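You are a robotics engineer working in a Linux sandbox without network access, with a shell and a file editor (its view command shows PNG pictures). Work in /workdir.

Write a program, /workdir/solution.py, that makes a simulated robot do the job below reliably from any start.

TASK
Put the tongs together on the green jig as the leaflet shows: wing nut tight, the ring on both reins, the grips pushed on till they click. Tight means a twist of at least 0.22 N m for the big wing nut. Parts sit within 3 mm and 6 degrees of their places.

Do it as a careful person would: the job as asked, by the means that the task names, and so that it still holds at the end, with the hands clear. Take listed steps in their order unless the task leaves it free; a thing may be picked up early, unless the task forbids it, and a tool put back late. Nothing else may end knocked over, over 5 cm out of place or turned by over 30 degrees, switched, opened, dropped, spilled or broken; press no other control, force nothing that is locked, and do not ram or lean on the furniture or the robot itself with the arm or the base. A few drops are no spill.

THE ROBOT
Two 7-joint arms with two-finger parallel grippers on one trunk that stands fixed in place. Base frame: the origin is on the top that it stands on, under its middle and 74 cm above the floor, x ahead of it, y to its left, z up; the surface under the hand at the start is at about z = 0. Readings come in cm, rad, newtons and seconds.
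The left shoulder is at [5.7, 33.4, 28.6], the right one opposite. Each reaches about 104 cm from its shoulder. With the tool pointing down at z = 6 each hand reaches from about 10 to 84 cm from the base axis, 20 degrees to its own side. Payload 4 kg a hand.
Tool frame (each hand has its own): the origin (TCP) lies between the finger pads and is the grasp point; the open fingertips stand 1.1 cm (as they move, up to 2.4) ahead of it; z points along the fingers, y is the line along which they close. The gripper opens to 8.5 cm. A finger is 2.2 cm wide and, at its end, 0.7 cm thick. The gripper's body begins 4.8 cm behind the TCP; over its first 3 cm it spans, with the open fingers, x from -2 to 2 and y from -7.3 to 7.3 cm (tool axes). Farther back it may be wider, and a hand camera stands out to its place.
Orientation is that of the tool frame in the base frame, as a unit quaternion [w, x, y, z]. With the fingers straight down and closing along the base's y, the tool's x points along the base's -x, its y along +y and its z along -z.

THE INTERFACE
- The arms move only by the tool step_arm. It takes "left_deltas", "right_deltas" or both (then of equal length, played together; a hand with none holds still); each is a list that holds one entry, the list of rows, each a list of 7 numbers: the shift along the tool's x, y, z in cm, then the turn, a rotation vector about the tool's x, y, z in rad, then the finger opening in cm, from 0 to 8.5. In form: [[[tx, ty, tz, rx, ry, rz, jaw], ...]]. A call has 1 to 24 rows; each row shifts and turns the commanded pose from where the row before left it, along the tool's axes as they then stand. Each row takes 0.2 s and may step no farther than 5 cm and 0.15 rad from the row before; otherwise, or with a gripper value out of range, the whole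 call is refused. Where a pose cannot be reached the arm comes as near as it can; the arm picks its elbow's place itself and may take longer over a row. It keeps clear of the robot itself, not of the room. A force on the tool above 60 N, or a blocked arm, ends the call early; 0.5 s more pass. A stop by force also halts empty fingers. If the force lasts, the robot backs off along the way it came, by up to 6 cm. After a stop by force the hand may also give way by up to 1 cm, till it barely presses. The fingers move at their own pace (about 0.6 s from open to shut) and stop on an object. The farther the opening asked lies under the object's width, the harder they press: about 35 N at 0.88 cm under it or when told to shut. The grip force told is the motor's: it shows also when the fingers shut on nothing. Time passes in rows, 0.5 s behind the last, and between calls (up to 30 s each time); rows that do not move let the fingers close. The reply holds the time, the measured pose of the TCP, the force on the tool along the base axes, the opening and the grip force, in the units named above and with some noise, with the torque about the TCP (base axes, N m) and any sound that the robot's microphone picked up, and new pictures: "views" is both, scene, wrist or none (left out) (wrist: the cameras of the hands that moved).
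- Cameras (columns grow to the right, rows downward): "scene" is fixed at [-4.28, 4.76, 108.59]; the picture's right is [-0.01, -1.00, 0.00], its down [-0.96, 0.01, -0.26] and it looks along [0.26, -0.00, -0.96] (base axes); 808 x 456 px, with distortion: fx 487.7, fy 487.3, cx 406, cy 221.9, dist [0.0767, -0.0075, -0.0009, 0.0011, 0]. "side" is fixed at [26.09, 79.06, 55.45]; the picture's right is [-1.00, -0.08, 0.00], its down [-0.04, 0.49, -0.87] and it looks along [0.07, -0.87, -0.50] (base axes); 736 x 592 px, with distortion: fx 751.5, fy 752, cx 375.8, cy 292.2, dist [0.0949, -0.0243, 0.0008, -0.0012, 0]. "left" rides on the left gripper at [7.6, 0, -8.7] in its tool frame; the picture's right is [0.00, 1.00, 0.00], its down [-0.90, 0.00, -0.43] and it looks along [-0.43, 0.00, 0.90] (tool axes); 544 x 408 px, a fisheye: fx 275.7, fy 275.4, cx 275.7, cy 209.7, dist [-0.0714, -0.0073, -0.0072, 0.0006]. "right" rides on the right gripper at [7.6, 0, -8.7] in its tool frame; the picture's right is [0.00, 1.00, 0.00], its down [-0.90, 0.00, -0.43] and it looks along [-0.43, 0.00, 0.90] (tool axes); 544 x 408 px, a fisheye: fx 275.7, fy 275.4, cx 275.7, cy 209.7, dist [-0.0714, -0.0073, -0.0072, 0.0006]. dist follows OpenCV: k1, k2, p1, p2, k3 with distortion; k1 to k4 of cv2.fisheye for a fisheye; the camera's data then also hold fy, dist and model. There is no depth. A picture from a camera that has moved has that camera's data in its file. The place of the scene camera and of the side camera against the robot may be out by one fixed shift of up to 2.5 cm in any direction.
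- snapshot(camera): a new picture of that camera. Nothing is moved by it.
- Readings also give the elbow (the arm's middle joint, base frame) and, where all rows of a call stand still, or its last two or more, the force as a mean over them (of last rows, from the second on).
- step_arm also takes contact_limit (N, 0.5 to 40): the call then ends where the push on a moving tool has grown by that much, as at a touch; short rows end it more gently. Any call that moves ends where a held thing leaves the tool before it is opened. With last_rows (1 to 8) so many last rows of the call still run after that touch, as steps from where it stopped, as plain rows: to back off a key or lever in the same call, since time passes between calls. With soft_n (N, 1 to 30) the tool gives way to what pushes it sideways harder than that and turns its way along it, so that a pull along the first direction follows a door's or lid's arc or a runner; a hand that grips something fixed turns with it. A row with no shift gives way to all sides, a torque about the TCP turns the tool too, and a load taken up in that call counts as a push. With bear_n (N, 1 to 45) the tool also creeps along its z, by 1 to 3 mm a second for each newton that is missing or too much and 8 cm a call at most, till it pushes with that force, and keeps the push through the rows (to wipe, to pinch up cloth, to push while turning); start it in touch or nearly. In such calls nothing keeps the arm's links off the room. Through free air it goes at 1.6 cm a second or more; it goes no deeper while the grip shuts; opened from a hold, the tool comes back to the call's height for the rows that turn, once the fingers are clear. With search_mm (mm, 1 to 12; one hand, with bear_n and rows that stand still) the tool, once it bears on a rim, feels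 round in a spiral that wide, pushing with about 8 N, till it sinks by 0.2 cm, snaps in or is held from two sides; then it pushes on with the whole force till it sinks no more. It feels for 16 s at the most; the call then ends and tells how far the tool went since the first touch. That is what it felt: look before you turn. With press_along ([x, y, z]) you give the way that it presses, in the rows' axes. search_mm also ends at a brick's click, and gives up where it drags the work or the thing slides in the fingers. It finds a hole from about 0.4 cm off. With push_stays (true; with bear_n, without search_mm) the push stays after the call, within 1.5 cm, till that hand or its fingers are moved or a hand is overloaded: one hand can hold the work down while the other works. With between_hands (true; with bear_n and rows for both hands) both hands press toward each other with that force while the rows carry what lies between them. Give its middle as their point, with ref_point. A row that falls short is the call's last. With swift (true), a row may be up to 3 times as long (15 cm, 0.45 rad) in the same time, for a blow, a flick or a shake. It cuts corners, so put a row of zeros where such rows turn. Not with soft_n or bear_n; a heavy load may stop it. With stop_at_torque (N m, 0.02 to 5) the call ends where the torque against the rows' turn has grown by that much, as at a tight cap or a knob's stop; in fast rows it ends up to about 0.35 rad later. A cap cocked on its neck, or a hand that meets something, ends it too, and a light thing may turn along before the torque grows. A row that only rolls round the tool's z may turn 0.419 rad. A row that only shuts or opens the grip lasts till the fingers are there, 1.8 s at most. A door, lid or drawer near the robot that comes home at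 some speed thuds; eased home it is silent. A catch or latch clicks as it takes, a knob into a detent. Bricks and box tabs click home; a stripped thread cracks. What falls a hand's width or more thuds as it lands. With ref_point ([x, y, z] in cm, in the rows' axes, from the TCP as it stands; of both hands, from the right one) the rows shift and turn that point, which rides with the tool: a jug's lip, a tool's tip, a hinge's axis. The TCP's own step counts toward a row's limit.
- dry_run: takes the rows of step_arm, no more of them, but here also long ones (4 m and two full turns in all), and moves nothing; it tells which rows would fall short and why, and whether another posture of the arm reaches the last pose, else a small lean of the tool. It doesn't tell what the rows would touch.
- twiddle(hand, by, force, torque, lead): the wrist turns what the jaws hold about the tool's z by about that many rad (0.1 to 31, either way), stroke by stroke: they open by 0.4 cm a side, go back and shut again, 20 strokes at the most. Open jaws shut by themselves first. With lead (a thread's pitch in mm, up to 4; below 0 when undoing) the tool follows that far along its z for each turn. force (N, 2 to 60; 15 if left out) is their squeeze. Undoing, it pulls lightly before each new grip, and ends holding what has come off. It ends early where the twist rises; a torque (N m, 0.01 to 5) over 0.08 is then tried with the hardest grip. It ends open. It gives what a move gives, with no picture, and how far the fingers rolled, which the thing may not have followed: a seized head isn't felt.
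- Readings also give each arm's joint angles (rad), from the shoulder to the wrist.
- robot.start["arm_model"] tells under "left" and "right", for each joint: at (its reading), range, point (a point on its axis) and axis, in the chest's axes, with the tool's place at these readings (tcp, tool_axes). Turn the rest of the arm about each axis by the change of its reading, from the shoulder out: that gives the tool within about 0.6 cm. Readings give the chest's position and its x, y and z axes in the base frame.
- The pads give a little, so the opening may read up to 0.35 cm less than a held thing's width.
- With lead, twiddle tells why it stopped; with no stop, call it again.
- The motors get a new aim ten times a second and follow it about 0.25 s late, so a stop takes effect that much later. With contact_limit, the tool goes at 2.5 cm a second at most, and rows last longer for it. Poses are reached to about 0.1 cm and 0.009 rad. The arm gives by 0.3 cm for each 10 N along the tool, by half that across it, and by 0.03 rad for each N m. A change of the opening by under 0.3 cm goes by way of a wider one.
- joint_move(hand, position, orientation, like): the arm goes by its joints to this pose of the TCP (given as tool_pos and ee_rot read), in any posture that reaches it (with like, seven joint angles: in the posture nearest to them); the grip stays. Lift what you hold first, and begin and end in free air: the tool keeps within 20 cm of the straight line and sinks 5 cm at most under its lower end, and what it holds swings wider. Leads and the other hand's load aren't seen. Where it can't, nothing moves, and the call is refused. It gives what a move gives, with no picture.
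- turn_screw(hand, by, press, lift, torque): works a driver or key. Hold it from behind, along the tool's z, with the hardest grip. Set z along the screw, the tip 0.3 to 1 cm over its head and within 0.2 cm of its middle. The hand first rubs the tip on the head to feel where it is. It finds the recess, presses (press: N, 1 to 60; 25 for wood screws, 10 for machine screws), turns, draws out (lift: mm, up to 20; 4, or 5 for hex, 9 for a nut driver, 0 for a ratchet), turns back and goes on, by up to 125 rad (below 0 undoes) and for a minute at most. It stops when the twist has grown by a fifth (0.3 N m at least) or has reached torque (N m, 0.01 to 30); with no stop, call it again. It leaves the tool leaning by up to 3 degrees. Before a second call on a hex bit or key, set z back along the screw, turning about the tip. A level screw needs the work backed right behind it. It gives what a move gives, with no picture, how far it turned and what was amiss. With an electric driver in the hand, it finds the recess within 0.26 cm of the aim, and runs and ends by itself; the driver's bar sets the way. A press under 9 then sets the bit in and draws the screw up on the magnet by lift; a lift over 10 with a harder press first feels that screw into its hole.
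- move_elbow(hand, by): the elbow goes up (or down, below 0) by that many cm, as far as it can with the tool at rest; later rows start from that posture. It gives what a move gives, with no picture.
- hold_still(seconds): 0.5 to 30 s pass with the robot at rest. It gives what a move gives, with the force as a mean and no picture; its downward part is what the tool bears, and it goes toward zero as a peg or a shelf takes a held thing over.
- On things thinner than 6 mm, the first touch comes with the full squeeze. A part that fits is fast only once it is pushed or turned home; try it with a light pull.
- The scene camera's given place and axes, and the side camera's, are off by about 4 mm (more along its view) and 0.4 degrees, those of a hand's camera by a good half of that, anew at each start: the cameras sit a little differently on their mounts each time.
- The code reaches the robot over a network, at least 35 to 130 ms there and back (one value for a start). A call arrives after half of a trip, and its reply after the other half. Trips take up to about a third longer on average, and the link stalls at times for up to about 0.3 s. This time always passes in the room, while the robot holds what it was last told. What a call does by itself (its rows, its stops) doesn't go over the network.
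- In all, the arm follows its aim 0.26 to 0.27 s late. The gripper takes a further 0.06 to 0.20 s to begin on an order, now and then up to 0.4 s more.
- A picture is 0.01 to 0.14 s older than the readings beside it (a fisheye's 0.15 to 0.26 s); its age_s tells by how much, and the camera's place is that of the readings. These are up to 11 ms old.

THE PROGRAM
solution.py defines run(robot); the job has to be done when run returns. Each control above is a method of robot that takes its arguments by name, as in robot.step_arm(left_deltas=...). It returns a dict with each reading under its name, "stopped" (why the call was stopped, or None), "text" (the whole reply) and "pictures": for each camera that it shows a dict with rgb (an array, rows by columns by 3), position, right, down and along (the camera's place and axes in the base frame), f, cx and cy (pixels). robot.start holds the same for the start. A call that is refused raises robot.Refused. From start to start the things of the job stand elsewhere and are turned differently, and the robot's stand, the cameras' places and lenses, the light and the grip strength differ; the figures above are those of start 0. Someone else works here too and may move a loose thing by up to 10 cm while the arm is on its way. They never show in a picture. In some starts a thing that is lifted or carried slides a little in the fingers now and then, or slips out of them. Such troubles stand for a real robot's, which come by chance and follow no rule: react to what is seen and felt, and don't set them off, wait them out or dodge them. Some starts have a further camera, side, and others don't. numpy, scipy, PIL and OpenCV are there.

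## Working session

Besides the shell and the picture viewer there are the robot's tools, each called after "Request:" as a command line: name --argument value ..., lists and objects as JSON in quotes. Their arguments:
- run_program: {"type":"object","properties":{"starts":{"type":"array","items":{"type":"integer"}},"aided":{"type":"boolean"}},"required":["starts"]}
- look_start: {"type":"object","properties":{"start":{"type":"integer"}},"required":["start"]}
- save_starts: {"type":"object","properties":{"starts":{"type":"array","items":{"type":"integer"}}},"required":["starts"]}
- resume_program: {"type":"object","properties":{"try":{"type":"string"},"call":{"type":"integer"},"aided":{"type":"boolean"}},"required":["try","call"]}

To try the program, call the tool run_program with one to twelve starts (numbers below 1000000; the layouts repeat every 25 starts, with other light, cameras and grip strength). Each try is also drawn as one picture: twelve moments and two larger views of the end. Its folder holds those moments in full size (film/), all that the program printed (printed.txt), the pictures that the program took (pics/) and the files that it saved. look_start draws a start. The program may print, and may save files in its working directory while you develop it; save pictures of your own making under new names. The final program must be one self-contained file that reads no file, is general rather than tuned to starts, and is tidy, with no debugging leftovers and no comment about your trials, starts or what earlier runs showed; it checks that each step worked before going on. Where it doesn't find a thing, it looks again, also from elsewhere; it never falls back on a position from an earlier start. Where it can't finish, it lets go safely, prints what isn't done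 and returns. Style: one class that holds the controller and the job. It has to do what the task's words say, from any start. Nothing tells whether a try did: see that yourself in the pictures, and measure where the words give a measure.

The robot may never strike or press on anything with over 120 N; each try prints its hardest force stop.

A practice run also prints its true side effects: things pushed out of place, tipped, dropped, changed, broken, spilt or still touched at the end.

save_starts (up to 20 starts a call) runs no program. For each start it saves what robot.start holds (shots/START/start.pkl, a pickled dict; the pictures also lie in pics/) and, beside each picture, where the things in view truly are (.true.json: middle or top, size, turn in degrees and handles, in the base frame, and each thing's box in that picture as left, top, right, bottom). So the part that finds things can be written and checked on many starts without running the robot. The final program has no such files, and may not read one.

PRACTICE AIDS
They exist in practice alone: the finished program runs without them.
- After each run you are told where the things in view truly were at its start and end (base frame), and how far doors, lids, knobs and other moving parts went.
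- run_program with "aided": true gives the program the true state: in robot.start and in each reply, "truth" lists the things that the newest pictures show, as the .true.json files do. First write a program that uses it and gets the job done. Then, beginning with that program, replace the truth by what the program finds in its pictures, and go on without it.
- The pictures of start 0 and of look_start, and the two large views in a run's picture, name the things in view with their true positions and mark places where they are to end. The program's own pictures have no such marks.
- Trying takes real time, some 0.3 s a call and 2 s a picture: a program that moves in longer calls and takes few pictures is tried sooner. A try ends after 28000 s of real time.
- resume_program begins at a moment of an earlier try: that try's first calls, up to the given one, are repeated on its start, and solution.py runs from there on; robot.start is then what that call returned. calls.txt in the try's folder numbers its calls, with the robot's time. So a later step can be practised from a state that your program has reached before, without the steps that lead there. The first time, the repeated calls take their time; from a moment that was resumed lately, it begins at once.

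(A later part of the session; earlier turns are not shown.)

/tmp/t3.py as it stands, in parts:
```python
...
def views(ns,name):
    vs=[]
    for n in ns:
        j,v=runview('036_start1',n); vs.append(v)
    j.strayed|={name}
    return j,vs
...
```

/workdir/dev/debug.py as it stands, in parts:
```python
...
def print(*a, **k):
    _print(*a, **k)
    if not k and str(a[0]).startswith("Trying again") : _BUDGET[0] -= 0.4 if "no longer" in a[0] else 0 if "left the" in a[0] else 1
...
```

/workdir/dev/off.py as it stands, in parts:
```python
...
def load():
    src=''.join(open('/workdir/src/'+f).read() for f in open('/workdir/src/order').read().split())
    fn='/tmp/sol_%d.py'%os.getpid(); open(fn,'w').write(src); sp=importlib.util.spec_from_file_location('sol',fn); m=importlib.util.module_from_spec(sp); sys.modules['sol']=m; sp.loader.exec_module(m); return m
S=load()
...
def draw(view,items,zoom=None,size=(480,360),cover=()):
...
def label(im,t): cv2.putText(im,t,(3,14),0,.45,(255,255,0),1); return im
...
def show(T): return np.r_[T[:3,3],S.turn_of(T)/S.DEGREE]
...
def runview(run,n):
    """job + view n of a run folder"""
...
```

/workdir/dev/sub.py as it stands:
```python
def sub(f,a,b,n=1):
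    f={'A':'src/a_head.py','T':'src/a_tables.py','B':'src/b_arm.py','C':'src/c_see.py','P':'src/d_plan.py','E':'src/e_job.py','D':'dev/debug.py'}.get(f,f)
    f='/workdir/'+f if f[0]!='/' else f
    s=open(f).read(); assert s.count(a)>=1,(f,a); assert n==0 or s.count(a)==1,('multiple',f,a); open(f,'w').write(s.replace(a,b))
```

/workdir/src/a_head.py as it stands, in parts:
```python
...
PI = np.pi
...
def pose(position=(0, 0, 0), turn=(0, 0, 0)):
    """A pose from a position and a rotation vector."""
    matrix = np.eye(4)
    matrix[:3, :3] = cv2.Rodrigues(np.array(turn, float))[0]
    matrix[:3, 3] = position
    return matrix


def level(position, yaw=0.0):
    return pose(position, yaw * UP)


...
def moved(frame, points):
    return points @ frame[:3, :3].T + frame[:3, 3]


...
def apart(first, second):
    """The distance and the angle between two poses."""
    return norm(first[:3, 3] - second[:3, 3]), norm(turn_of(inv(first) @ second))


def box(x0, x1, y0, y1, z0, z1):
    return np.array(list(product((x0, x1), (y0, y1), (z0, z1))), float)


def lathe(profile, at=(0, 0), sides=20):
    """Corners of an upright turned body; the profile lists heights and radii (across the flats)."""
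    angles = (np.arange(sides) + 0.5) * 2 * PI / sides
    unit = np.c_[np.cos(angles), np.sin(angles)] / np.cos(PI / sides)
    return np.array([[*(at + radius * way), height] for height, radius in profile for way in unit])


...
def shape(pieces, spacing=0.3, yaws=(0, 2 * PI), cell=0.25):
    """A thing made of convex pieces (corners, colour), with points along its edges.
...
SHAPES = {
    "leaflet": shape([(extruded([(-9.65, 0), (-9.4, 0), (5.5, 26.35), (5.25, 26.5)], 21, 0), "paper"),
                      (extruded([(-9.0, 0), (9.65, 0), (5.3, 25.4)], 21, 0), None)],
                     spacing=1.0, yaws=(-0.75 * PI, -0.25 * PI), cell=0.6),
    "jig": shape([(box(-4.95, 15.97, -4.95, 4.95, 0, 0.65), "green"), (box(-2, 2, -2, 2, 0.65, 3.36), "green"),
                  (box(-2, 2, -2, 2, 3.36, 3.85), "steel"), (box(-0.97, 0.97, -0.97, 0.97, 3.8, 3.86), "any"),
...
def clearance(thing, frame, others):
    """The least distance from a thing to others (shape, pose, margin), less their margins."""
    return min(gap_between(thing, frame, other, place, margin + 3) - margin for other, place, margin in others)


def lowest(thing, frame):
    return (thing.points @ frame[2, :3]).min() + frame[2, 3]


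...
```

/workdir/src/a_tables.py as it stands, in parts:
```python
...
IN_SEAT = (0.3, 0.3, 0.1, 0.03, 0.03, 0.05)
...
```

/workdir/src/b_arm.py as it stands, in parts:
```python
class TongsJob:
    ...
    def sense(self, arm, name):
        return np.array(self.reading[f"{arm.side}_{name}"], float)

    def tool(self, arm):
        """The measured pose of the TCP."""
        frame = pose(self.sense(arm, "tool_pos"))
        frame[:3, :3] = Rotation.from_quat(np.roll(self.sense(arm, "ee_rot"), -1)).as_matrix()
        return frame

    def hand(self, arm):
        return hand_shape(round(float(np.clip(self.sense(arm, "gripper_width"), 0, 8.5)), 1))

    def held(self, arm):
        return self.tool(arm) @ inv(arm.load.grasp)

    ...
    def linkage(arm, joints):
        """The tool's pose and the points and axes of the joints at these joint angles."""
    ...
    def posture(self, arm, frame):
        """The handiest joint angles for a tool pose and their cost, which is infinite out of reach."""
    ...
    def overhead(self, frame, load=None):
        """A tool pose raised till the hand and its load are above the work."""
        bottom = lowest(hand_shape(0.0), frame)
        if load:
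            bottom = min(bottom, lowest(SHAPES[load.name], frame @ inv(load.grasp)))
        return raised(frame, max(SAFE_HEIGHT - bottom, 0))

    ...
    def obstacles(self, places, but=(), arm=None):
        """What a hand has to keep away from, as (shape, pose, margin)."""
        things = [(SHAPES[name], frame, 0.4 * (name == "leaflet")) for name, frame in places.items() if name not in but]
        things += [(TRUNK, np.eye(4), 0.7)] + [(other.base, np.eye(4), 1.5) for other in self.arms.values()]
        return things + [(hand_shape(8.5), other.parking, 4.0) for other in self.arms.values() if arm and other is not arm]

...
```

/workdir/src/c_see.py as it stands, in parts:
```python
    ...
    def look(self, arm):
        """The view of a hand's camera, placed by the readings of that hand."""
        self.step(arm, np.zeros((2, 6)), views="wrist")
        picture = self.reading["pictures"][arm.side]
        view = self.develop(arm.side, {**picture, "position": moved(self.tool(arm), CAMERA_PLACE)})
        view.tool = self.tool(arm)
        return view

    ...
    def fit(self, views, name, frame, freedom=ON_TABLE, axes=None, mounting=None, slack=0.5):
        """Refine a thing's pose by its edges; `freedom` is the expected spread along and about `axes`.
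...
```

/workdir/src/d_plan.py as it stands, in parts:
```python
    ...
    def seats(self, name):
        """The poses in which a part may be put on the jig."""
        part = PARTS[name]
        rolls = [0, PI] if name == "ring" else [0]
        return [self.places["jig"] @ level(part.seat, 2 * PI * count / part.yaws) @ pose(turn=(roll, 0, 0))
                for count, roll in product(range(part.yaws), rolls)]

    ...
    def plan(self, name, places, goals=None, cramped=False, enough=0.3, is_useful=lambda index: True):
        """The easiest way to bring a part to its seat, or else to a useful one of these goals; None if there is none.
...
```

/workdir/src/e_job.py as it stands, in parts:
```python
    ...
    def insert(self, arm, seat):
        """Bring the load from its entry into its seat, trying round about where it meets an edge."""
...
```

```bash
cd /workdir; cat > /tmp/v.py <<'E'
import sys; sys.path.insert(0,"/workdir/dev")
from off import *
ims=[]
for n,T in ((15,S.level((4.68,6.13,0),167.4*S.DEGREE)),(16,S.level((4.66,6.07,0),167.7*S.DEGREE)),(17,None),(18,None),(22,S.level((0,0,3.38),0))):
    j,v=runview('039_start8',n); a=j.arms['right']
    T=j.held(a) if T is None else j.places['jig']@T
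    ims.append(label(draw(v,[('bolt',T)],zoom=25,size=(380,460)),str(n)))
top=np.hstack(ims); ims=[]
for n in (15,16,17,18,22):
    j,v=runview('039_start8',n); t=[t for t in j.reading['truth'] if 'bolt' in t['name']][0]; print(t)
    T=S.level(np.array(t['centre'])-[0,0,2.15],t['yaw']*S.DEGREE)
    ims.append(label(draw(v,[('bolt',T)],zoom=25,size=(380,460)),str(n)+' truth'))
cv2.imwrite('pics/m.png',np.vstack([top,np.hstack(ims)]))
E
python3 /tmp/v.py; grep -E "CAL" runs/039_start*/log.txt; grep -hE "fit v.* bolt|spot v.* bolt r2" runs/039_start[356]/log.txt runs/037*/log.txt | cut -c1-170
```

```text
{'name': 'pivot bolt', 'centre': [40.8, -0.7, 2.2], 'size': [1.7, 1.7, 4.3], 'yaw': 75.0, 'tilt': 0, 'foot_top_z': [0.0, 4.3]}
{'name': 'pivot bolt', 'centre': [40.8, -0.7, 2.2], 'size': [1.7, 1.7, 4.3], 'yaw': 75.0, 'tilt': 0, 'foot_top_z': [0.0, 4.3]}
{'name': 'pivot bolt', 'centre': [40.8, -0.7, 12.1], 'size': [1.7, 1.7, 4.3], 'yaw': 75.0, 'tilt': 0, 'foot_top_z': [10.0, 14.3]}
{'name': 'pivot bolt', 'centre': [34.8, 4.0, 7.0], 'size': [1.7, 1.7, 4.3], 'yaw': 88.0, 'tilt': 3, 'foot_top_z': [4.8, 9.2]}
{'name': 'pivot bolt', 'centre': [34.5, 3.9, 5.5], 'size': [1.7, 1.7, 4.3], 'yaw': 90.0, 'tilt': 0, 'foot_top_z': [3.4, 7.7]}
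runs/039_start3/log.txt: CAL right jig [34.52 9.01 0.00|0.0 0.0 -89.9] mount [-0.11 -0.29 0.10|-0.2 0.1 -0.2]
runs/039_start3/log.txt: CAL left jig [34.54 9.00 0.00|0.0 0.0 -90.1] mount [-0.05 -0.07 0.70|-0.4 0.1 0.4]
runs/039_start5/log.txt: CAL right jig [39.49 13.99 0.00|0.0 0.0 -90.0] mount [-0.02 0.10 -0.04|0.1 -0.1 0.4]
runs/039_start5/log.txt: CAL left jig [39.50 13.97 0.00|0.0 0.0 -90.2] mount [0.08 -0.13 -0.33|-0.1 0.1 0.3]
runs/039_start6/log.txt: CAL right jig [34.50 4.02 0.00|0.0 0.0 -90.0] mount [0.24 -0.19 0.07|0.2 0.2 0.0]
runs/039_start6/log.txt: CAL left jig [34.50 4.02 0.00|0.0 0.0 -90.0] mount [0.09 -0.13 -0.23|-0.4 0.2 -0.1]
runs/039_start8/log.txt: CAL right jig [34.49 4.00 0.00|0.0 0.0 -90.0] mount [0.02 0.16 -0.03|-0.2 -0.1 0.1]
runs/039_start8/log.txt: CAL left jig [34.51 4.02 0.00|0.0 0.0 -90.1] mount [-0.16 -0.04 -0.23|0.2 0.1 -0.0]
  fit v22 bolt [15.65 8.98 0.00|0.0 0.0 133.4] d [0.03 -0.05 0.00|0.0 0.0 -3.1] q0.72 s0.74 c0.67 seen0.93 T[15.69  8.98  2.2 ] y-45 t0
  spot v22 bolt r2 [15.65 8.99 0.00|0.0 0.0 133.3] q0.72 seen0.94 T[15.69  8.98  2.2 ] y-45 t0
  fit v23 bolt [15.60 9.01 0.00|0.0 0.0 135.6] d [0.05 0.02 0.00|0.0 0.0 2.3] q0.71 s0.78 c0.55 seen0.95 T[15.69  8.98  2.2 ] y-45 t0
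  fit v26 bolt [-0.29 -0.21 3.42|1.6 4.1 89.5] d [-0.21 0.29 0.04|1.6 4.1 -0.5] q0.49 s0.60 c0.24 seen0.75 T[-0.   -0.04  5.5 ] y-90 t0
  fit v15 bolt [-23.39 -21.04 0.00|0.0 0.0 104.0] d [-0.02 0.00 0.00|0.0 0.0 -2.0] q0.67 s0.78 c0.41 seen0.94 T[-23.46 -21.08   2.2 ] y-82 t0
  spot v15 bolt r2 [-23.38 -21.02 0.00|0.0 0.0 133.3] q0.55 seen0.95 T[-23.46 -21.08   2.2 ] y-82 t0
  fit v16 bolt [-23.42 -21.02 0.00|0.0 0.0 99.6] d [0.02 0.02 0.00|0.0 0.0 -4.4] q0.70 s0.87 c0.32 seen0.95 T[-23.46 -21.08   2.2 ] y-82 t0
  fit v18 bolt [0.00 -0.32 3.42|-0.3 1.1 90.6] d [-0.32 -0.00 0.04|-0.3 1.1 0.6] q0.28 s0.47 c-0.16 seen0.83 T[-6.54  3.48  0.7 ] y192 t96
  fit v19 bolt [0.24 0.01 3.39|-0.5 0.3 90.2] d [0.01 -0.24 0.01|-0.5 0.3 0.2] q0.33 s0.52 c-0.09 seen0.83 T[-6.54  3.48  0.7 ] y192 t96
  fit v20 bolt [-0.21 0.26 3.38|-2.6 -0.3 89.6] d [0.26 0.21 0.00|-2.6 -0.3 -0.4] q0.30 s0.42 c0.02 seen0.74 T[-6.54  3.48  0.7 ] y192 t96
  fit v21 bolt [-0.33 0.15 3.39|0.4 3.3 90.3] d [0.15 0.33 0.01|0.4 3.3 0.3] q0.28 s0.42 c-0.05 seen0.75 T[-6.54  3.48  0.7 ] y192 t96
  fit v22 bolt [-0.02 -0.55 4.72|1.9 -2.4 90.9] d [-0.56 0.05 0.21|2.0 -2.6 0.7] q0.28 s0.41 c-0.02 seen0.94 T[-6.54  3.48  0.7 ] y192 t96
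  spot v22 bolt r2 [1.44 -0.37 3.83|-4.5 1.3 89.6] q0.31 seen0.94 T[-6.54  3.48  0.7 ] y192 t96
  fit v23 bolt [-6.15 1.38 0.54|-141.6 84.9 -40.1] d [0.11 0.06 -0.06|0.4 -0.2 -0.3] q0.83 s0.86 c0.75 seen0.93 T[-6.54  3.48  0.7 ] y192 t96
  spot v23 bolt r2 [-6.12 1.39 0.66|-156.4 85.5 -55.0] q0.83 seen0.93 T[-6.54  3.48  0.7 ] y192 t96
  fit v22 bolt [-6.06 1.41 0.76|-138.2 84.5 -36.4] d [-0.22 -0.10 -0.01|-0.3 0.1 -0.5] q0.78 s0.80 c0.72 seen0.88 T[-6.54  3.48  0.7 ] y192 t96
  fit v22 bolt [-6.07 1.39 0.92|-180.0 84.0 -78.8] d [0.00 0.02 -0.02|0.8 -0.0 0.1] q0.77 s0.79 c0.72 seen0.87 T[-6.54  3.48  0.7 ] y192 t96
  fit v24 bolt [-6.02 1.42 0.92|-180.0 84.0 -77.6] d [-0.00 -0.06 0.02|-1.2 -0.0 -0.1] q0.74 s0.79 c0.63 seen1.00 T[-6.54  3.48  0.7 ] y192 t96
  fit v27 bolt [-13.66 6.29 1.00|-131.5 76.2 11.9] d [-0.11 0.42 0.35|2.9 3.8 -9.6] q0.32 s0.37 c0.23 seen0.84 T[-16.55   8.54   0.7 ] y240 t96
  spot v27 bolt r2 [-14.73 7.50 0.52|-165.8 85.5 -15.8] q0.86 seen0.84 T[-16.55   8.54   0.7 ] y240 t96
  fit v28 bolt [-14.72 7.34 0.47|173.6 86.1 -37.7] d [0.06 0.13 -0.07|1.2 -0.5 1.6] q0.80 s0.85 c0.68 seen0.91 T[-16.55   8.54   0.7 ] y240 t96
  spot v28 bolt r2 [-14.68 7.40 0.66|162.1 85.5 -49.1] q0.79 seen0.91 T[-16.55   8.54   0.7 ] y240 t96
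  fit v27 bolt [-14.67 7.43 0.70|-170.3 85.4 -20.8] d [-0.18 0.03 -0.09|0.6 0.2 0.4] q0.81 s0.85 c0.69 seen0.87 T[-16.55   8.54   0.7 ] y240 t96
  fit v27 bolt [-14.64 7.42 0.92|-180.0 84.0 -31.2] d [0.00 0.00 -0.04|0.7 -0.0 0.1] q0.74 s0.78 c0.67 seen0.86 T[-16.55   8.54   0.7 ] y240 t96
  fit v29 bolt [-14.51 7.42 0.92|-180.0 84.0 -30.4] d [0.01 -0.08 -0.11|-0.8 -0.0 -0.1] q0.68 s0.75 c0.51 seen0.95 T[-16.55   8.54   0.7 ] y240 t96
  fit v32 bolt [-0.01 0.01 3.26|0.0 -1.0 -179.3] d [0.01 -0.01 -0.12|0.0 -1.0 0.7] q0.71 s0.82 c0.45 seen0.81 T[0.07 0.1  5.5 ] y270 t0
  fit v15 bolt [-23.01 7.79 0.00|0.0 0.0 169.4] d [-0.03 -0.07 0.00|0.0 0.0 4.8] q0.73 s0.75 c0.67 seen0.93 T[-23.08   7.81   2.2 ] y83 t0
  spot v15 bolt r2 [-23.00 7.79 0.00|0.0 0.0 168.9] q0.73 seen0.93 T[-23.08   7.81   2.2 ] y83 t0
  fit v16 bolt [-23.06 7.78 0.00|0.0 0.0 176.6] d [0.05 0.02 0.00|0.0 0.0 7.2] q0.69 s0.74 c0.59 seen0.95 T[-23.08   7.81   2.2 ] y83 t0
  fit v19 bolt [0.23 -0.28 3.38|2.7 2.1 -179.7] d [-0.23 0.28 0.00|2.7 2.1 0.3] q0.51 s0.62 c0.27 seen0.73 T[0.02 0.   5.5 ] y87 t0
  fit v20 bolt [-20.23 -17.60 0.00|0.0 0.0 160.7] d [0.08 0.09 0.00|0.0 0.0 5.8] q0.67 s0.84 c0.29 seen0.97 T[-20.29 -17.52   2.2 ] y249 t0
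  spot v20 bolt r2 [-20.23 -17.60 0.00|0.0 0.0 160.4] q0.68 seen0.97 T[-20.29 -17.52   2.2 ] y249 t0
  fit v21 bolt [-20.26 -17.50 0.00|0.0 0.0 158.5] d [0.06 -0.08 0.00|0.0 0.0 -1.9] q0.72 s0.80 c0.52 seen0.95 T[-20.29 -17.52   2.2 ] y249 t0
  fit v22 bolt [-20.31 -17.49 0.00|0.0 0.0 158.5] d [0.05 0.01 0.00|0.0 0.0 -0.0] q0.61 s0.76 c0.27 seen0.30 T[-20.29 -17.52   2.2 ] y250 t0
  fit v25 bolt [0.21 0.26 3.45|-1.4 2.4 -179.7] d [-0.21 -0.26 0.07|-1.4 2.4 0.3] q0.49 s0.63 c0.18 seen0.82 T[-0.01  0.01  5.5 ] y-89 t0
  fit v26 bolt [-27.24 -10.21 0.00|0.0 0.0 168.1] d [0.13 0.11 0.00|0.0 0.0 10.8] q0.74 s0.86 c0.45 seen0.96 T[-27.24 -10.15   2.2 ] y254 t0
  spot v26 bolt r2 [-27.24 -10.21 0.00|0.0 0.0 78.3] q0.74 seen0.96 T[-27.24 -10.15   2.2 ] y254 t0
  fit v27 bolt [-27.24 -10.19 0.00|0.0 0.0 164.3] d [0.01 -0.02 0.00|0.0 0.0 -3.8] q0.66 s0.76 c0.42 seen0.95 T[-27.24 -10.15   2.2 ] y254 t0
  fit v28 bolt [-27.27 -10.16 0.00|0.0 0.0 164.3] d [0.04 -0.02 0.00|0.0 0.0 0.0] q0.62 s0.74 c0.34 seen0.32 T[-27.24 -10.15   2.2 ] y254 t0
  fit v31 bolt [-0.12 0.24 3.44|-1.3 -1.8 179.4] d [0.12 -0.24 0.06|-1.3 -1.8 -0.6] q0.52 s0.67 c0.16 seen0.83 T[0.01 0.08 5.5 ] y270 t0
```

View /workdir/pics/m.png

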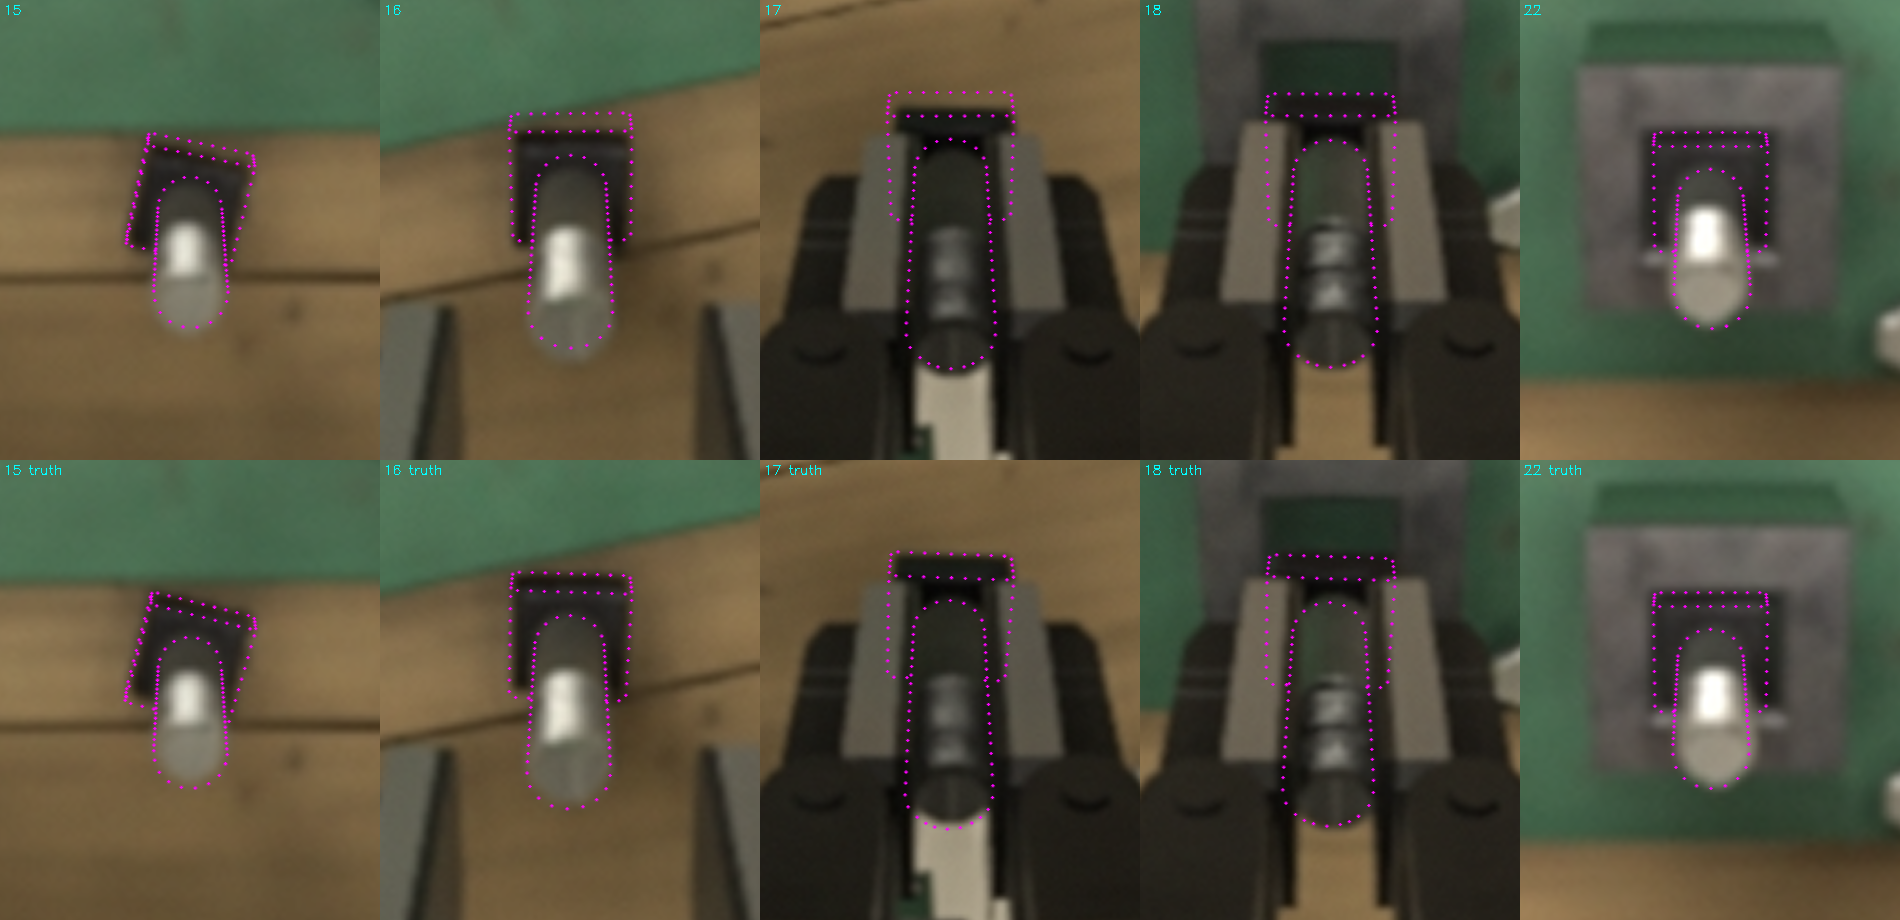

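```bash
cd /workdir; cat > dev/hovers.py <<'E'
"""hover fits vs truth"""
import sys,re,glob; sys.path.insert(0,"/workdir/dev")
from off import *
from multiprocessing import Pool
cv2.setNumThreads(1)
def one(a):
    run,n,name=a; j,v=runview(run,n); T0=j.places[name]; tool=v.tool; th=S.SHAPES[name]
    key=name.split()[-1] if 'washer' not in name else name
    ts=[t for t in j.reading.get('truth',[]) if key in t['name']]
    if not ts or 'half' in name: return
    mid={'bolt':2.15,'wing nut':1.08}.get(name,0.11 if 'washer' in name else 0)
    way=tool[:3,0]*[1,1,0]; way/=np.linalg.norm(way); out=[]
    for d in (0,-.2,.2):
        f=j.fit([v],name,S.pose(d*way)@T0,slack=.5 if d==0 else .2); c=S.moved(f.pose,np.array([0,0,mid]))
        e=min((c-t['centre'] for t in ts),key=np.linalg.norm); out.append((f.quality,e@way))
    b=max(out)
    return '%s v%d %-12s'%(run,n,name)+' | '.join('q%.2f e%+.2f'%o for o in out)+('   <<<' if abs(b[1])>.11 else '')+('  (fixed)' if abs(out[0][1])>.11>=abs(b[1]) else '')
if __name__=='__main__':
    A=[]
    for run in sys.argv[1:]:
        L=open(glob.glob(f'/workdir/runs/{run}*')[0]+'/log.txt').read()
        for m in re.finditer(r' PICK (.*?) (?:left|right) cost.*\n(?:   #.*\n)*  fit v(\d+)',L): A.append((run,int(m[2]),m[1]))
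    with Pool(2) as p:
        for s in p.map(one,A):
            if s: print(s)
E
python3 dev/hovers.py 039_start3 039_start5 039_start6 039_start8 037_start12 037_start7
cat > /tmp/v.py <<'E'
import sys; sys.path.insert(0,"/workdir/dev")
from off import *
S.SHAPES['shank']=S.shape([(S.lathe([(0.9,0.49),(4.15,0.49),(4.3,0.38)],sides=16),'steel')],spacing=.2)
S.SHAPES['shank2']=S.shape([(S.lathe([(1.8,0.49),(4.15,0.49),(4.3,0.38)],sides=16),'steel'),(S.lathe([(.7,0.49),(2,0.49)],sides=16),None)],spacing=.2)
for run,n in (('039_start3',26),('039_start5',32),('039_start6',19),('039_start8',22),('037_start12',25),('037_start7',31),('039_start5',18),('039_start5',19),('039_start5',20),('039_start5',21)):
    j,v=runview(run,n); seat=j.seats('bolt')[0]; j.places['bolt']=seat; o=[]
    for nm in ('bolt','shank','shank2'):
        f=j.fit([v],nm,seat,S.IN_SEAT); g=j.fit([v],nm,seat,S.FIXED); o.append('%s q%.2f s%.2f c%.2f d%.2f fixed%.2f'%(nm,f.quality,f.support,f.contrast,S.apart(f.pose,seat)[0],g.quality))
    print(run,n,' | '.join(o))
E
python3 /tmp/v.py
```

```text
039_start3 v19 wing nut    q0.77 e+0.02 | q0.77 e+0.02 | q0.77 e+0.02
039_start3 v23 bolt        q0.71 e+0.05 | q0.71 e+0.05 | q0.71 e+0.05
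039_start3 v35 brass washerq0.67 e+0.15 | q0.67 e+0.15 | q0.67 e+0.15   <<<
039_start3 v45 steel washerq0.81 e+0.05 | q0.81 e+0.05 | q0.81 e+0.05
039_start3 v51 wing nut    q0.11 e+0.04 | q0.06 e-0.19 | q0.02 e+1.05
039_start3 v54 wing nut    q0.69 e+0.09 | q0.69 e+0.09 | q0.69 e+0.09
039_start3 v59 wing nut    q0.76 e+0.10 | q0.76 e+0.10 | q0.76 e+0.10
039_start3 v63 ring        q0.80 e+0.06 | q0.80 e+0.06 | q0.80 e+0.06
039_start3 v68 first grip  q0.87 e+0.07 | q0.86 e+0.07 | q0.86 e+0.07
039_start3 v73 second grip q0.80 e+0.06 | q0.80 e+0.06 | q0.80 e+0.06
039_start5 v16 bolt        q0.70 e+0.04 | q0.70 e+0.04 | q0.70 e+0.04
039_start5 v24 bolt        q0.74 e+0.07 | q0.74 e+0.07 | q0.74 e+0.07
039_start5 v29 bolt        q0.68 e+0.19 | q0.69 e+0.18 | q0.68 e+0.20   <<<
039_start5 v39 brass washerq0.70 e+0.02 | q0.70 e+0.02 | q0.70 e+0.02
039_start5 v49 steel washerq0.79 e+0.07 | q0.79 e+0.07 | q0.79 e+0.07
039_start5 v54 wing nut    q0.74 e+0.12 | q0.74 e+0.11 | q0.74 e+0.12   <<<
039_start5 v58 wing nut    q0.63 e+0.01 | q0.63 e+0.01 | q0.63 e+0.01
039_start5 v63 wing nut    q0.68 e+0.21 | q0.68 e+0.21 | q0.67 e+0.20   <<<
039_start5 v67 wing nut    q0.48 e+0.12 | q0.49 e+0.13 | q0.49 e+0.13   <<<
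039_start5 v72 wing nut    q0.67 e+0.14 | q0.67 e+0.14 | q0.67 e+0.14   <<<
039_start5 v77 wing nut    q0.77 e+0.10 | q0.77 e+0.10 | q0.77 e+0.10
039_start5 v80 wing nut    q0.78 e+0.06 | q0.78 e+0.06 | q0.78 e+0.06
039_start5 v84 ring        q0.79 e+0.12 | q0.80 e+0.12 | q0.80 e+0.12   <<<
039_start5 v89 first grip  q0.83 e-0.00 | q0.83 e-0.00 | q0.83 e-0.00
039_start5 v94 second grip q0.78 e+0.17 | q0.78 e+0.17 | q0.78 e+0.17   <<<
039_start6 v16 bolt        q0.69 e+0.04 | q0.69 e+0.03 | q0.69 e+0.03
039_start6 v26 brass washerq0.69 e+0.03 | q0.69 e+0.03 | q0.69 e+0.03
039_start6 v36 steel washerq0.83 e-0.02 | q0.83 e-0.03 | q0.83 e-0.02
039_start6 v41 wing nut    q0.79 e+0.05 | q0.79 e+0.05 | q0.79 e+0.05
039_start6 v45 ring        q0.72 e-0.01 | q0.72 e-0.01 | q0.72 e-0.01
039_start6 v50 first grip  q0.83 e+0.05 | q0.83 e+0.04 | q0.83 e+0.05
039_start6 v55 second grip q0.86 e+0.00 | q0.86 e+0.00 | q0.86 e+0.00
039_start8 v16 bolt        q0.61 e+0.24 | q0.71 e+0.06 | q0.61 e+0.24  (fixed)
039_start8 v29 brass washerq0.56 e+0.10 | q0.56 e+0.10 | q0.56 e+0.10
039_start8 v39 steel washerq0.70 e+0.08 | q0.70 e+0.08 | q0.70 e+0.08
039_start8 v44 wing nut    q0.77 e+0.10 | q0.77 e+0.10 | q0.77 e+0.11
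039_start8 v48 wing nut    q0.75 e+0.09 | q0.75 e+0.09 | q0.75 e+0.09
039_start8 v56 wing nut    q0.73 e+0.08 | q0.74 e+0.08 | q0.74 e+0.08
039_start8 v61 ring        q0.65 e+0.04 | q0.65 e+0.04 | q0.65 e+0.04
039_start8 v68 first grip  q0.82 e+0.04 | q0.82 e+0.04 | q0.82 e+0.04
039_start8 v73 second grip q0.71 e+0.04 | q0.72 e+0.04 | q0.71 e+0.04
037_start12 v16 wing nut    q0.68 e+0.10 | q0.68 e+0.09 | q0.68 e+0.09
037_start12 v21 bolt        q0.72 e+0.02 | q0.72 e+0.02 | q0.72 e+0.02
037_start12 v33 brass washerq0.62 e+0.05 | q0.61 e+0.05 | q0.61 e+0.05
037_start12 v45 steel washerq0.68 e+0.00 | q0.68 e-0.00 | q0.68 e+0.00
037_start12 v52 wing nut    q0.72 e+0.14 | q0.72 e+0.14 | q0.72 e+0.14   <<<
037_start12 v57 ring        q0.71 e-0.02 | q0.72 e-0.02 | q0.71 e-0.02
037_start12 v63 first grip  q0.87 e+0.04 | q0.87 e+0.04 | q0.87 e+0.04
037_start12 v69 second grip q0.89 e-0.04 | q0.89 e-0.04 | q0.89 e-0.03
037_start7 v22 wing nut    q0.60 e-0.01 | q0.60 e-0.01 | q0.60 e-0.01
037_start7 v27 bolt        q0.66 e-0.04 | q0.66 e-0.03 | q0.66 e-0.04
037_start7 v39 brass washerq0.64 e+0.13 | q0.64 e+0.13 | q0.64 e+0.13   <<<
037_start7 v51 steel washerq0.78 e+0.03 | q0.78 e+0.03 | q0.78 e+0.03
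037_start7 v58 wing nut    q0.71 e+0.06 | q0.71 e+0.06 | q0.71 e+0.06
039_start3 26 bolt q0.49 s0.60 c0.24 d0.36 fixed0.37 | shank q0.50 s0.66 c0.11 d0.15 fixed0.38 | shank2 q0.44 s0.57 c0.14 d0.22 fixed0.36
039_start5 32 bolt q0.71 s0.83 c0.45 d0.12 fixed0.53 | shank q0.73 s0.83 c0.51 d0.21 fixed0.57 | shank2 q0.70 s0.73 c0.63 d0.10 fixed0.59
039_start6 19 bolt q0.51 s0.61 c0.27 d0.36 fixed0.61 | shank q0.70 s0.84 c0.39 d0.07 fixed0.64 | shank2 q0.58 s0.65 c0.40 d0.06 fixed0.56
039_start8 22 bolt q0.46 s0.53 c0.30 d0.34 fixed0.41 | shank q0.52 s0.61 c0.32 d0.11 fixed0.44 | shank2 q0.39 s0.39 c0.39 d0.07 fixed0.43
037_start12 25 bolt q0.49 s0.63 c0.18 d0.34 fixed0.44 | shank q0.51 s0.74 c-0.01 d0.11 fixed0.41 | shank2 q0.31 s0.41 c0.08 d0.19 fixed0.37
037_start7 31 bolt q0.52 s0.67 c0.17 d0.28 fixed0.43 | shank q0.56 s0.79 c0.01 d0.12 fixed0.46 | shank2 q0.40 s0.57 c0.01 d0.21 fixed0.42
039_start5 18 bolt q0.28 s0.47 c-0.16 d0.33 fixed0.19 | shank q0.28 s0.44 c-0.10 d0.37 fixed0.10 | shank2 q0.29 s0.43 c-0.04 d0.34 fixed0.10
039_start5 19 bolt q0.33 s0.52 c-0.09 d0.24 fixed0.24 | shank q0.27 s0.43 c-0.12 d0.39 fixed0.10 | shank2 q0.26 s0.39 c-0.05 d0.37 fixed0.11
039_start5 20 bolt q0.30 s0.42 c0.01 d0.34 fixed0.13 | shank q0.25 s0.41 c-0.12 d0.45 fixed0.09 | shank2 q0.28 s0.42 c-0.05 d0.50 fixed0.10
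039_start5 21 bolt q0.27 s0.41 c-0.05 d0.37 fixed0.18 | shank q0.27 s0.43 c-0.11 d0.46 fixed0.07 | shank2 q0.24 s0.36 c-0.03 d0.42 fixed0.08
```

```bash
cd /workdir; export PYTHONPATH=dev:$PYTHONPATH; python3 - <<'E'
from sub import sub
sub('A','''    "bolt": shape([(box(-0.85, 0.85, -0.85, 0.85, 0, 0.68), "black"),
                   (lathe([(0.68, 0.49), (4.15, 0.49), (4.3, 0.38)], sides=16), "steel")], spacing=0.2, yaws=(0, PI / 2)),
''','''    "bolt": shape([(box(-0.85, 0.85, -0.85, 0.85, 0, 0.68), "black"), (SHANK, "steel")], spacing=0.2, yaws=(0, PI / 2)),
    "shank": shape([(SHANK[SHANK[:, 2] > 0] .clip((-1, -1, 0.9)), "steel")], spacing=0.2),
''')
sub('A','SHANK[SHANK[:, 2] > 0] .clip','SHANK.clip')
sub('A','WING = extruded','SHANK = lathe([(0.68, 0.49), (4.15, 0.49), (4.3, 0.38)], sides=16)\nWING = extruded')
sub('C','''self.fit([views[count]], name, seat, IN_SEAT)''','''self.fit([views[count]], "shank" if name == "bolt" else name, seat, IN_SEAT)''')
sub('E','''        found = self.fit([self.look(arm)], name, self.places[name])
''','''        view, sight = self.look(arm), tool[:3, 0] * (1, 1, 0)
        found = max((self.fit([view], name, pose(shift * sight) @ self.places[name]) for shift in (0, -0.2, 0.2)),
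                    key=quality)
''')
E
awk '/STEP mount brass washer call 91/,/STEP mount upper/' runs/039_start3/log.txt | cut -c1-160 | head -32
cat > /tmp/v.py <<'E'
import sys; sys.path.insert(0,"/workdir/dev")
from off import *
for run,n,name in (('039_start3',32,'brass washer'),('039_start8',59,'ring')):
    j,v=runview(run,n); print(v.name)
    for a in j.arms.values():
        if S.apart(a.aim,a.parking)[0]<1: a.aim=a.parking
    p=j.plan(name,j.places); arm=p.arm; frame=j.overhead(j.places[name]@p.load.grasp); print(arm.side,show(frame),show(arm.aim),j.sense(arm,'joint angles'),j.posture(arm,frame).joints)
    things=j.obstacles(j.places,arm=arm); names=list(j.places)+['trunk','rbase','lbase','parked']
    for q in np.linspace(j.sense(arm,'joint angles'),j.posture(arm,frame).joints,9):
        t=j.linkage(arm,q)[0]; c=[S.clearance(j.hand(arm),t,[x]) for x in things]; print(show(t)[:3],'low %.1f'%S.lowest(j.hand(arm),t),names[np.argmin(c)],'%.2f'%min(c))
E
python3 /tmp/v.py
```

```text
STEP mount brass washer call 91 t 307 real 345 cpu 59
   #92 r join  [52.03 0.53 30.01|0.3 0.1 -89.9] e [-0.01 -0.03  0.01] F [-0.3 -1.   0.1] Tz 0.02 w 8.51 g0  
   #93 l join  [-12.29 -9.75 12.58|0.2 -30.0 -180.0] e [-0.    0.01 -0.03] F [ 0.8  0.3 -0.4] Tz -0.01 w 8.53 g0  
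   #94 l step2  [-12.28 -9.74 12.59|0.1 -30.0 -179.8] e [ 0.01 -0.   -0.02] F [ 0.2 -0.4  0.3] Tz -0.03 w 8.53 g0  
  fit v32 brass washer [-17.26 -9.76 2.20|0.0 0.0 89.7] d [-0.00 -0.02 0.00|0.0 0.0 -0.1] q0.77 s0.73 c0.85 seen0.88 T[-17.39  -9.77   2.3 ] y34 t0
  spot v32 brass washer r2 [-17.26 -9.76 2.20|0.0 0.0 89.8] q0.77 seen0.88 T[-17.39  -9.77   2.3 ] y34 t0
  fit v32 peg board [-15.08 -8.05 0.00|0.0 0.0 -145.5] d [0.23 -0.22 0.00|0.0 0.0 0.3] q0.60 s0.63 c0.52 seen0.97 T[-14.89  -8.06   1.4 ] y34 t0
  fit v32 steel washer [-12.42 -6.41 2.20|0.0 0.0 89.7] d [-0.05 0.07 0.00|0.0 0.0 -0.3] q0.78 s0.70 c0.95 seen0.88 T[-12.39  -6.36   2.3 ] y34 t0
  fit v32 ring [-25.73 -3.78 0.97|0.0 0.0 179.0] d [0.12 0.10 0.00|0.0 0.0 -0.8] q0.72 s0.73 c0.72 seen0.79 T[-25.79  -3.78   1.  ] y-1 t0
 PICK brass washer right cost 1.7 open 4.1 out [0. 0.]  grasp [0.00 0.00 2.45|0.0 0.0 -90.0] goal [0.00 0.00 4.95|0.0 0.0 90.0]
   #95 l join  [-34.04 0.41 29.95|0.0 0.0 -90.0] e [ 0.    0.04 -0.05] F [-1.3  0.3 -0.3] Tz 0.01 w 8.53 g0  
SETBACK RuntimeError('the right hand has no free way')
STEP mount brass washer call 95 t 330 real 366 cpu 63
   #96 l join  [-12.29 -9.76 12.61|0.3 -29.9 179.7] e [-0.01  0.03 -0.  ] F [-0.6 -0.6 -0.3] Tz -0.01 w 8.53 g0  
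   #97 l step2  [-12.28 -9.75 12.62|0.3 -29.7 179.7] e [0.   0.02 0.01] F [-0.5 -0.2  0.1] Tz 0.01 w 8.53 g0  
  fit v33 brass washer [-17.29 -9.76 2.20|0.0 0.0 89.4] d [-0.00 0.03 0.00|0.0 0.0 -0.3] q0.76 s0.72 c0.84 seen0.88 T[-17.39  -9.77   2.3 ] y34 t0
  spot v33 brass washer r2 [-17.29 -9.76 2.20|0.0 0.0 90.5] q0.76 seen0.88 T[-17.39  -9.77   2.3 ] y34 t0
  fit v33 peg board [-15.10 -8.05 0.00|0.0 0.0 -145.5] d [0.00 -0.01 0.00|0.0 0.0 0.0] q0.59 s0.61 c0.53 seen0.97 T[-14.89  -8.06   1.4 ] y34 t0
  fit v33 steel washer [-12.44 -6.39 2.20|0.0 0.0 88.5] d [0.01 0.02 0.00|0.0 0.0 -1.2] q0.77 s0.69 c0.95 seen0.88 T[-12.39  -6.36   2.3 ] y34 t0
  fit v33 ring [-25.82 -3.75 0.97|0.0 0.0 179.3] d [0.08 -0.02 0.00|0.0 0.0 0.3] q0.67 s0.64 c0.74 seen0.79 T[-25.79  -3.78   1.  ] y-1 t0
 PICK brass washer right cost 1.9 open 4.1 out [-0.  0.]  grasp [0.00 0.00 2.45|0.0 0.0 -60.0] goal [0.00 0.00 4.95|0.0 0.0 60.0]
   #98 l join  [-33.96 0.40 30.03|0.0 -0.2 -90.3] e [-0.01 -0.04  0.03] F [-0.2  0.2 -1.1] Tz 0.01 w 8.53 g0  
SETBACK RuntimeError('the right hand has no free way')
STEP mount brass washer call 98 t 348 real 385 cpu 68
   #99 l join  [-12.30 -9.77 12.63|0.2 -30.0 -180.0] e [-0.02  0.01  0.02] F [ 0.1  0.4 -0.6] Tz -0.02 w 8.53 g0  
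   #100 l step2  [-12.30 -9.76 12.64|0.1 -30.0 -179.8] e [-0.01  0.01  0.03] F [ 0.8  0.1 -0.9] Tz 0.0 w 8.53 g0  
  fit v34 brass washer [-17.27 -9.74 2.20|0.0 0.0 91.0] d [0.02 -0.02 0.00|0.0 0.0 0.5] q0.77 s0.75 c0.84 seen0.88 T[-17.39  -9.77   2.3 ] y34 t0
  spot v34 brass washer r2 [-17.28 -9.74 2.20|0.0 0.0 90.4] q0.77 seen0.88 T[-17.39  -9.77   2.3 ] y34 t0
  fit v34 peg board [-15.08 -8.03 0.00|0.0 0.0 -145.5] d [-0.02 -0.01 0.00|0.0 0.0 0.0] q0.60 s0.64 c0.51 seen0.97 T[-14.89  -8.06   1.4 ] y34 t0
  fit v34 steel washer [-12.42 -6.37 2.20|0.0 0.0 89.4] d [0.03 -0.02 0.00|0.0 0.0 0.9] q0.79 s0.72 c0.95 seen0.88 T[-12.39  -6.36   2.3 ] y34 t0
  fit v34 ring [-25.75 -3.74 0.97|0.0 0.0 179.5] d [-0.07 -0.02 0.00|0.0 0.0 0.2] q0.74 s0.76 c0.69 seen0.79 T[-25.79  -3.78   1.  ] y-1 t0
 PICK brass washer right cost 1.9 open 4.1 out [ 0. -0.]  grasp [0.00 0.00 2.45|0.0 0.0 120.0] goal [0.00 0.00 4.95|0.0 0.0 60.0]
left
right [ 24.81  26.29  12.38 127.6  126.95   0.  ] [ 35. -43.  30. 180.  -0.   0.] [-1.53  0.15 -1.32  1.84  0.15  1.26  0.16] [ 1.15  0.92 -0.27  1.04  0.23  1.21  0.17]
[ 35.   -43.08  30.05] low 28.9 leaflet 3.00
[ 40.76 -38.14  30.95] low 29.5 leaflet 3.00
[ 45.56 -31.43  30.86] low 29.1 leaflet 3.00
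[ 48.86 -22.98  29.68] low 27.8 leaflet 3.00
[ 50.01 -13.08  27.45] low 25.4 leaflet 3.00
[48.39 -2.31 24.32] low 22.3 leaflet 3.00
[43.63  8.48 20.55] low 18.7 leaflet 3.00
[35.68 18.31 16.46] low 14.9 leaflet 3.00
[24.81 26.29 12.38] low 11.3 parked 0.34
left
right [ 21.62  26.41  12.38 138.33 115.18   0.  ] [ 35. -43.  30. 180.  -0.   0.] [-1.53  0.15 -1.33  1.84  0.16  1.26  0.16] [ 1.19  0.9  -0.27  1.08  0.23  1.19 -0.06]
[ 35.13 -42.96  30.01] low 27.7 leaflet 3.00
[ 40.76 -37.75  30.8 ] low 28.3 leaflet 3.00
[ 45.34 -30.75  30.63] low 28.0 leaflet 3.00
[ 48.3  -22.05  29.42] low 26.7 leaflet 3.00
[ 49.   -11.97  27.19] low 24.4 leaflet 3.00
[46.84 -1.16 24.1 ] low 21.4 leaflet 3.00
[41.49  9.48 20.39] low 17.8 leaflet 3.00
[32.97 18.97 16.38] low 13.9 leaflet 3.00
[21.62 26.41 12.38] low 10.1 lbase 2.06
```

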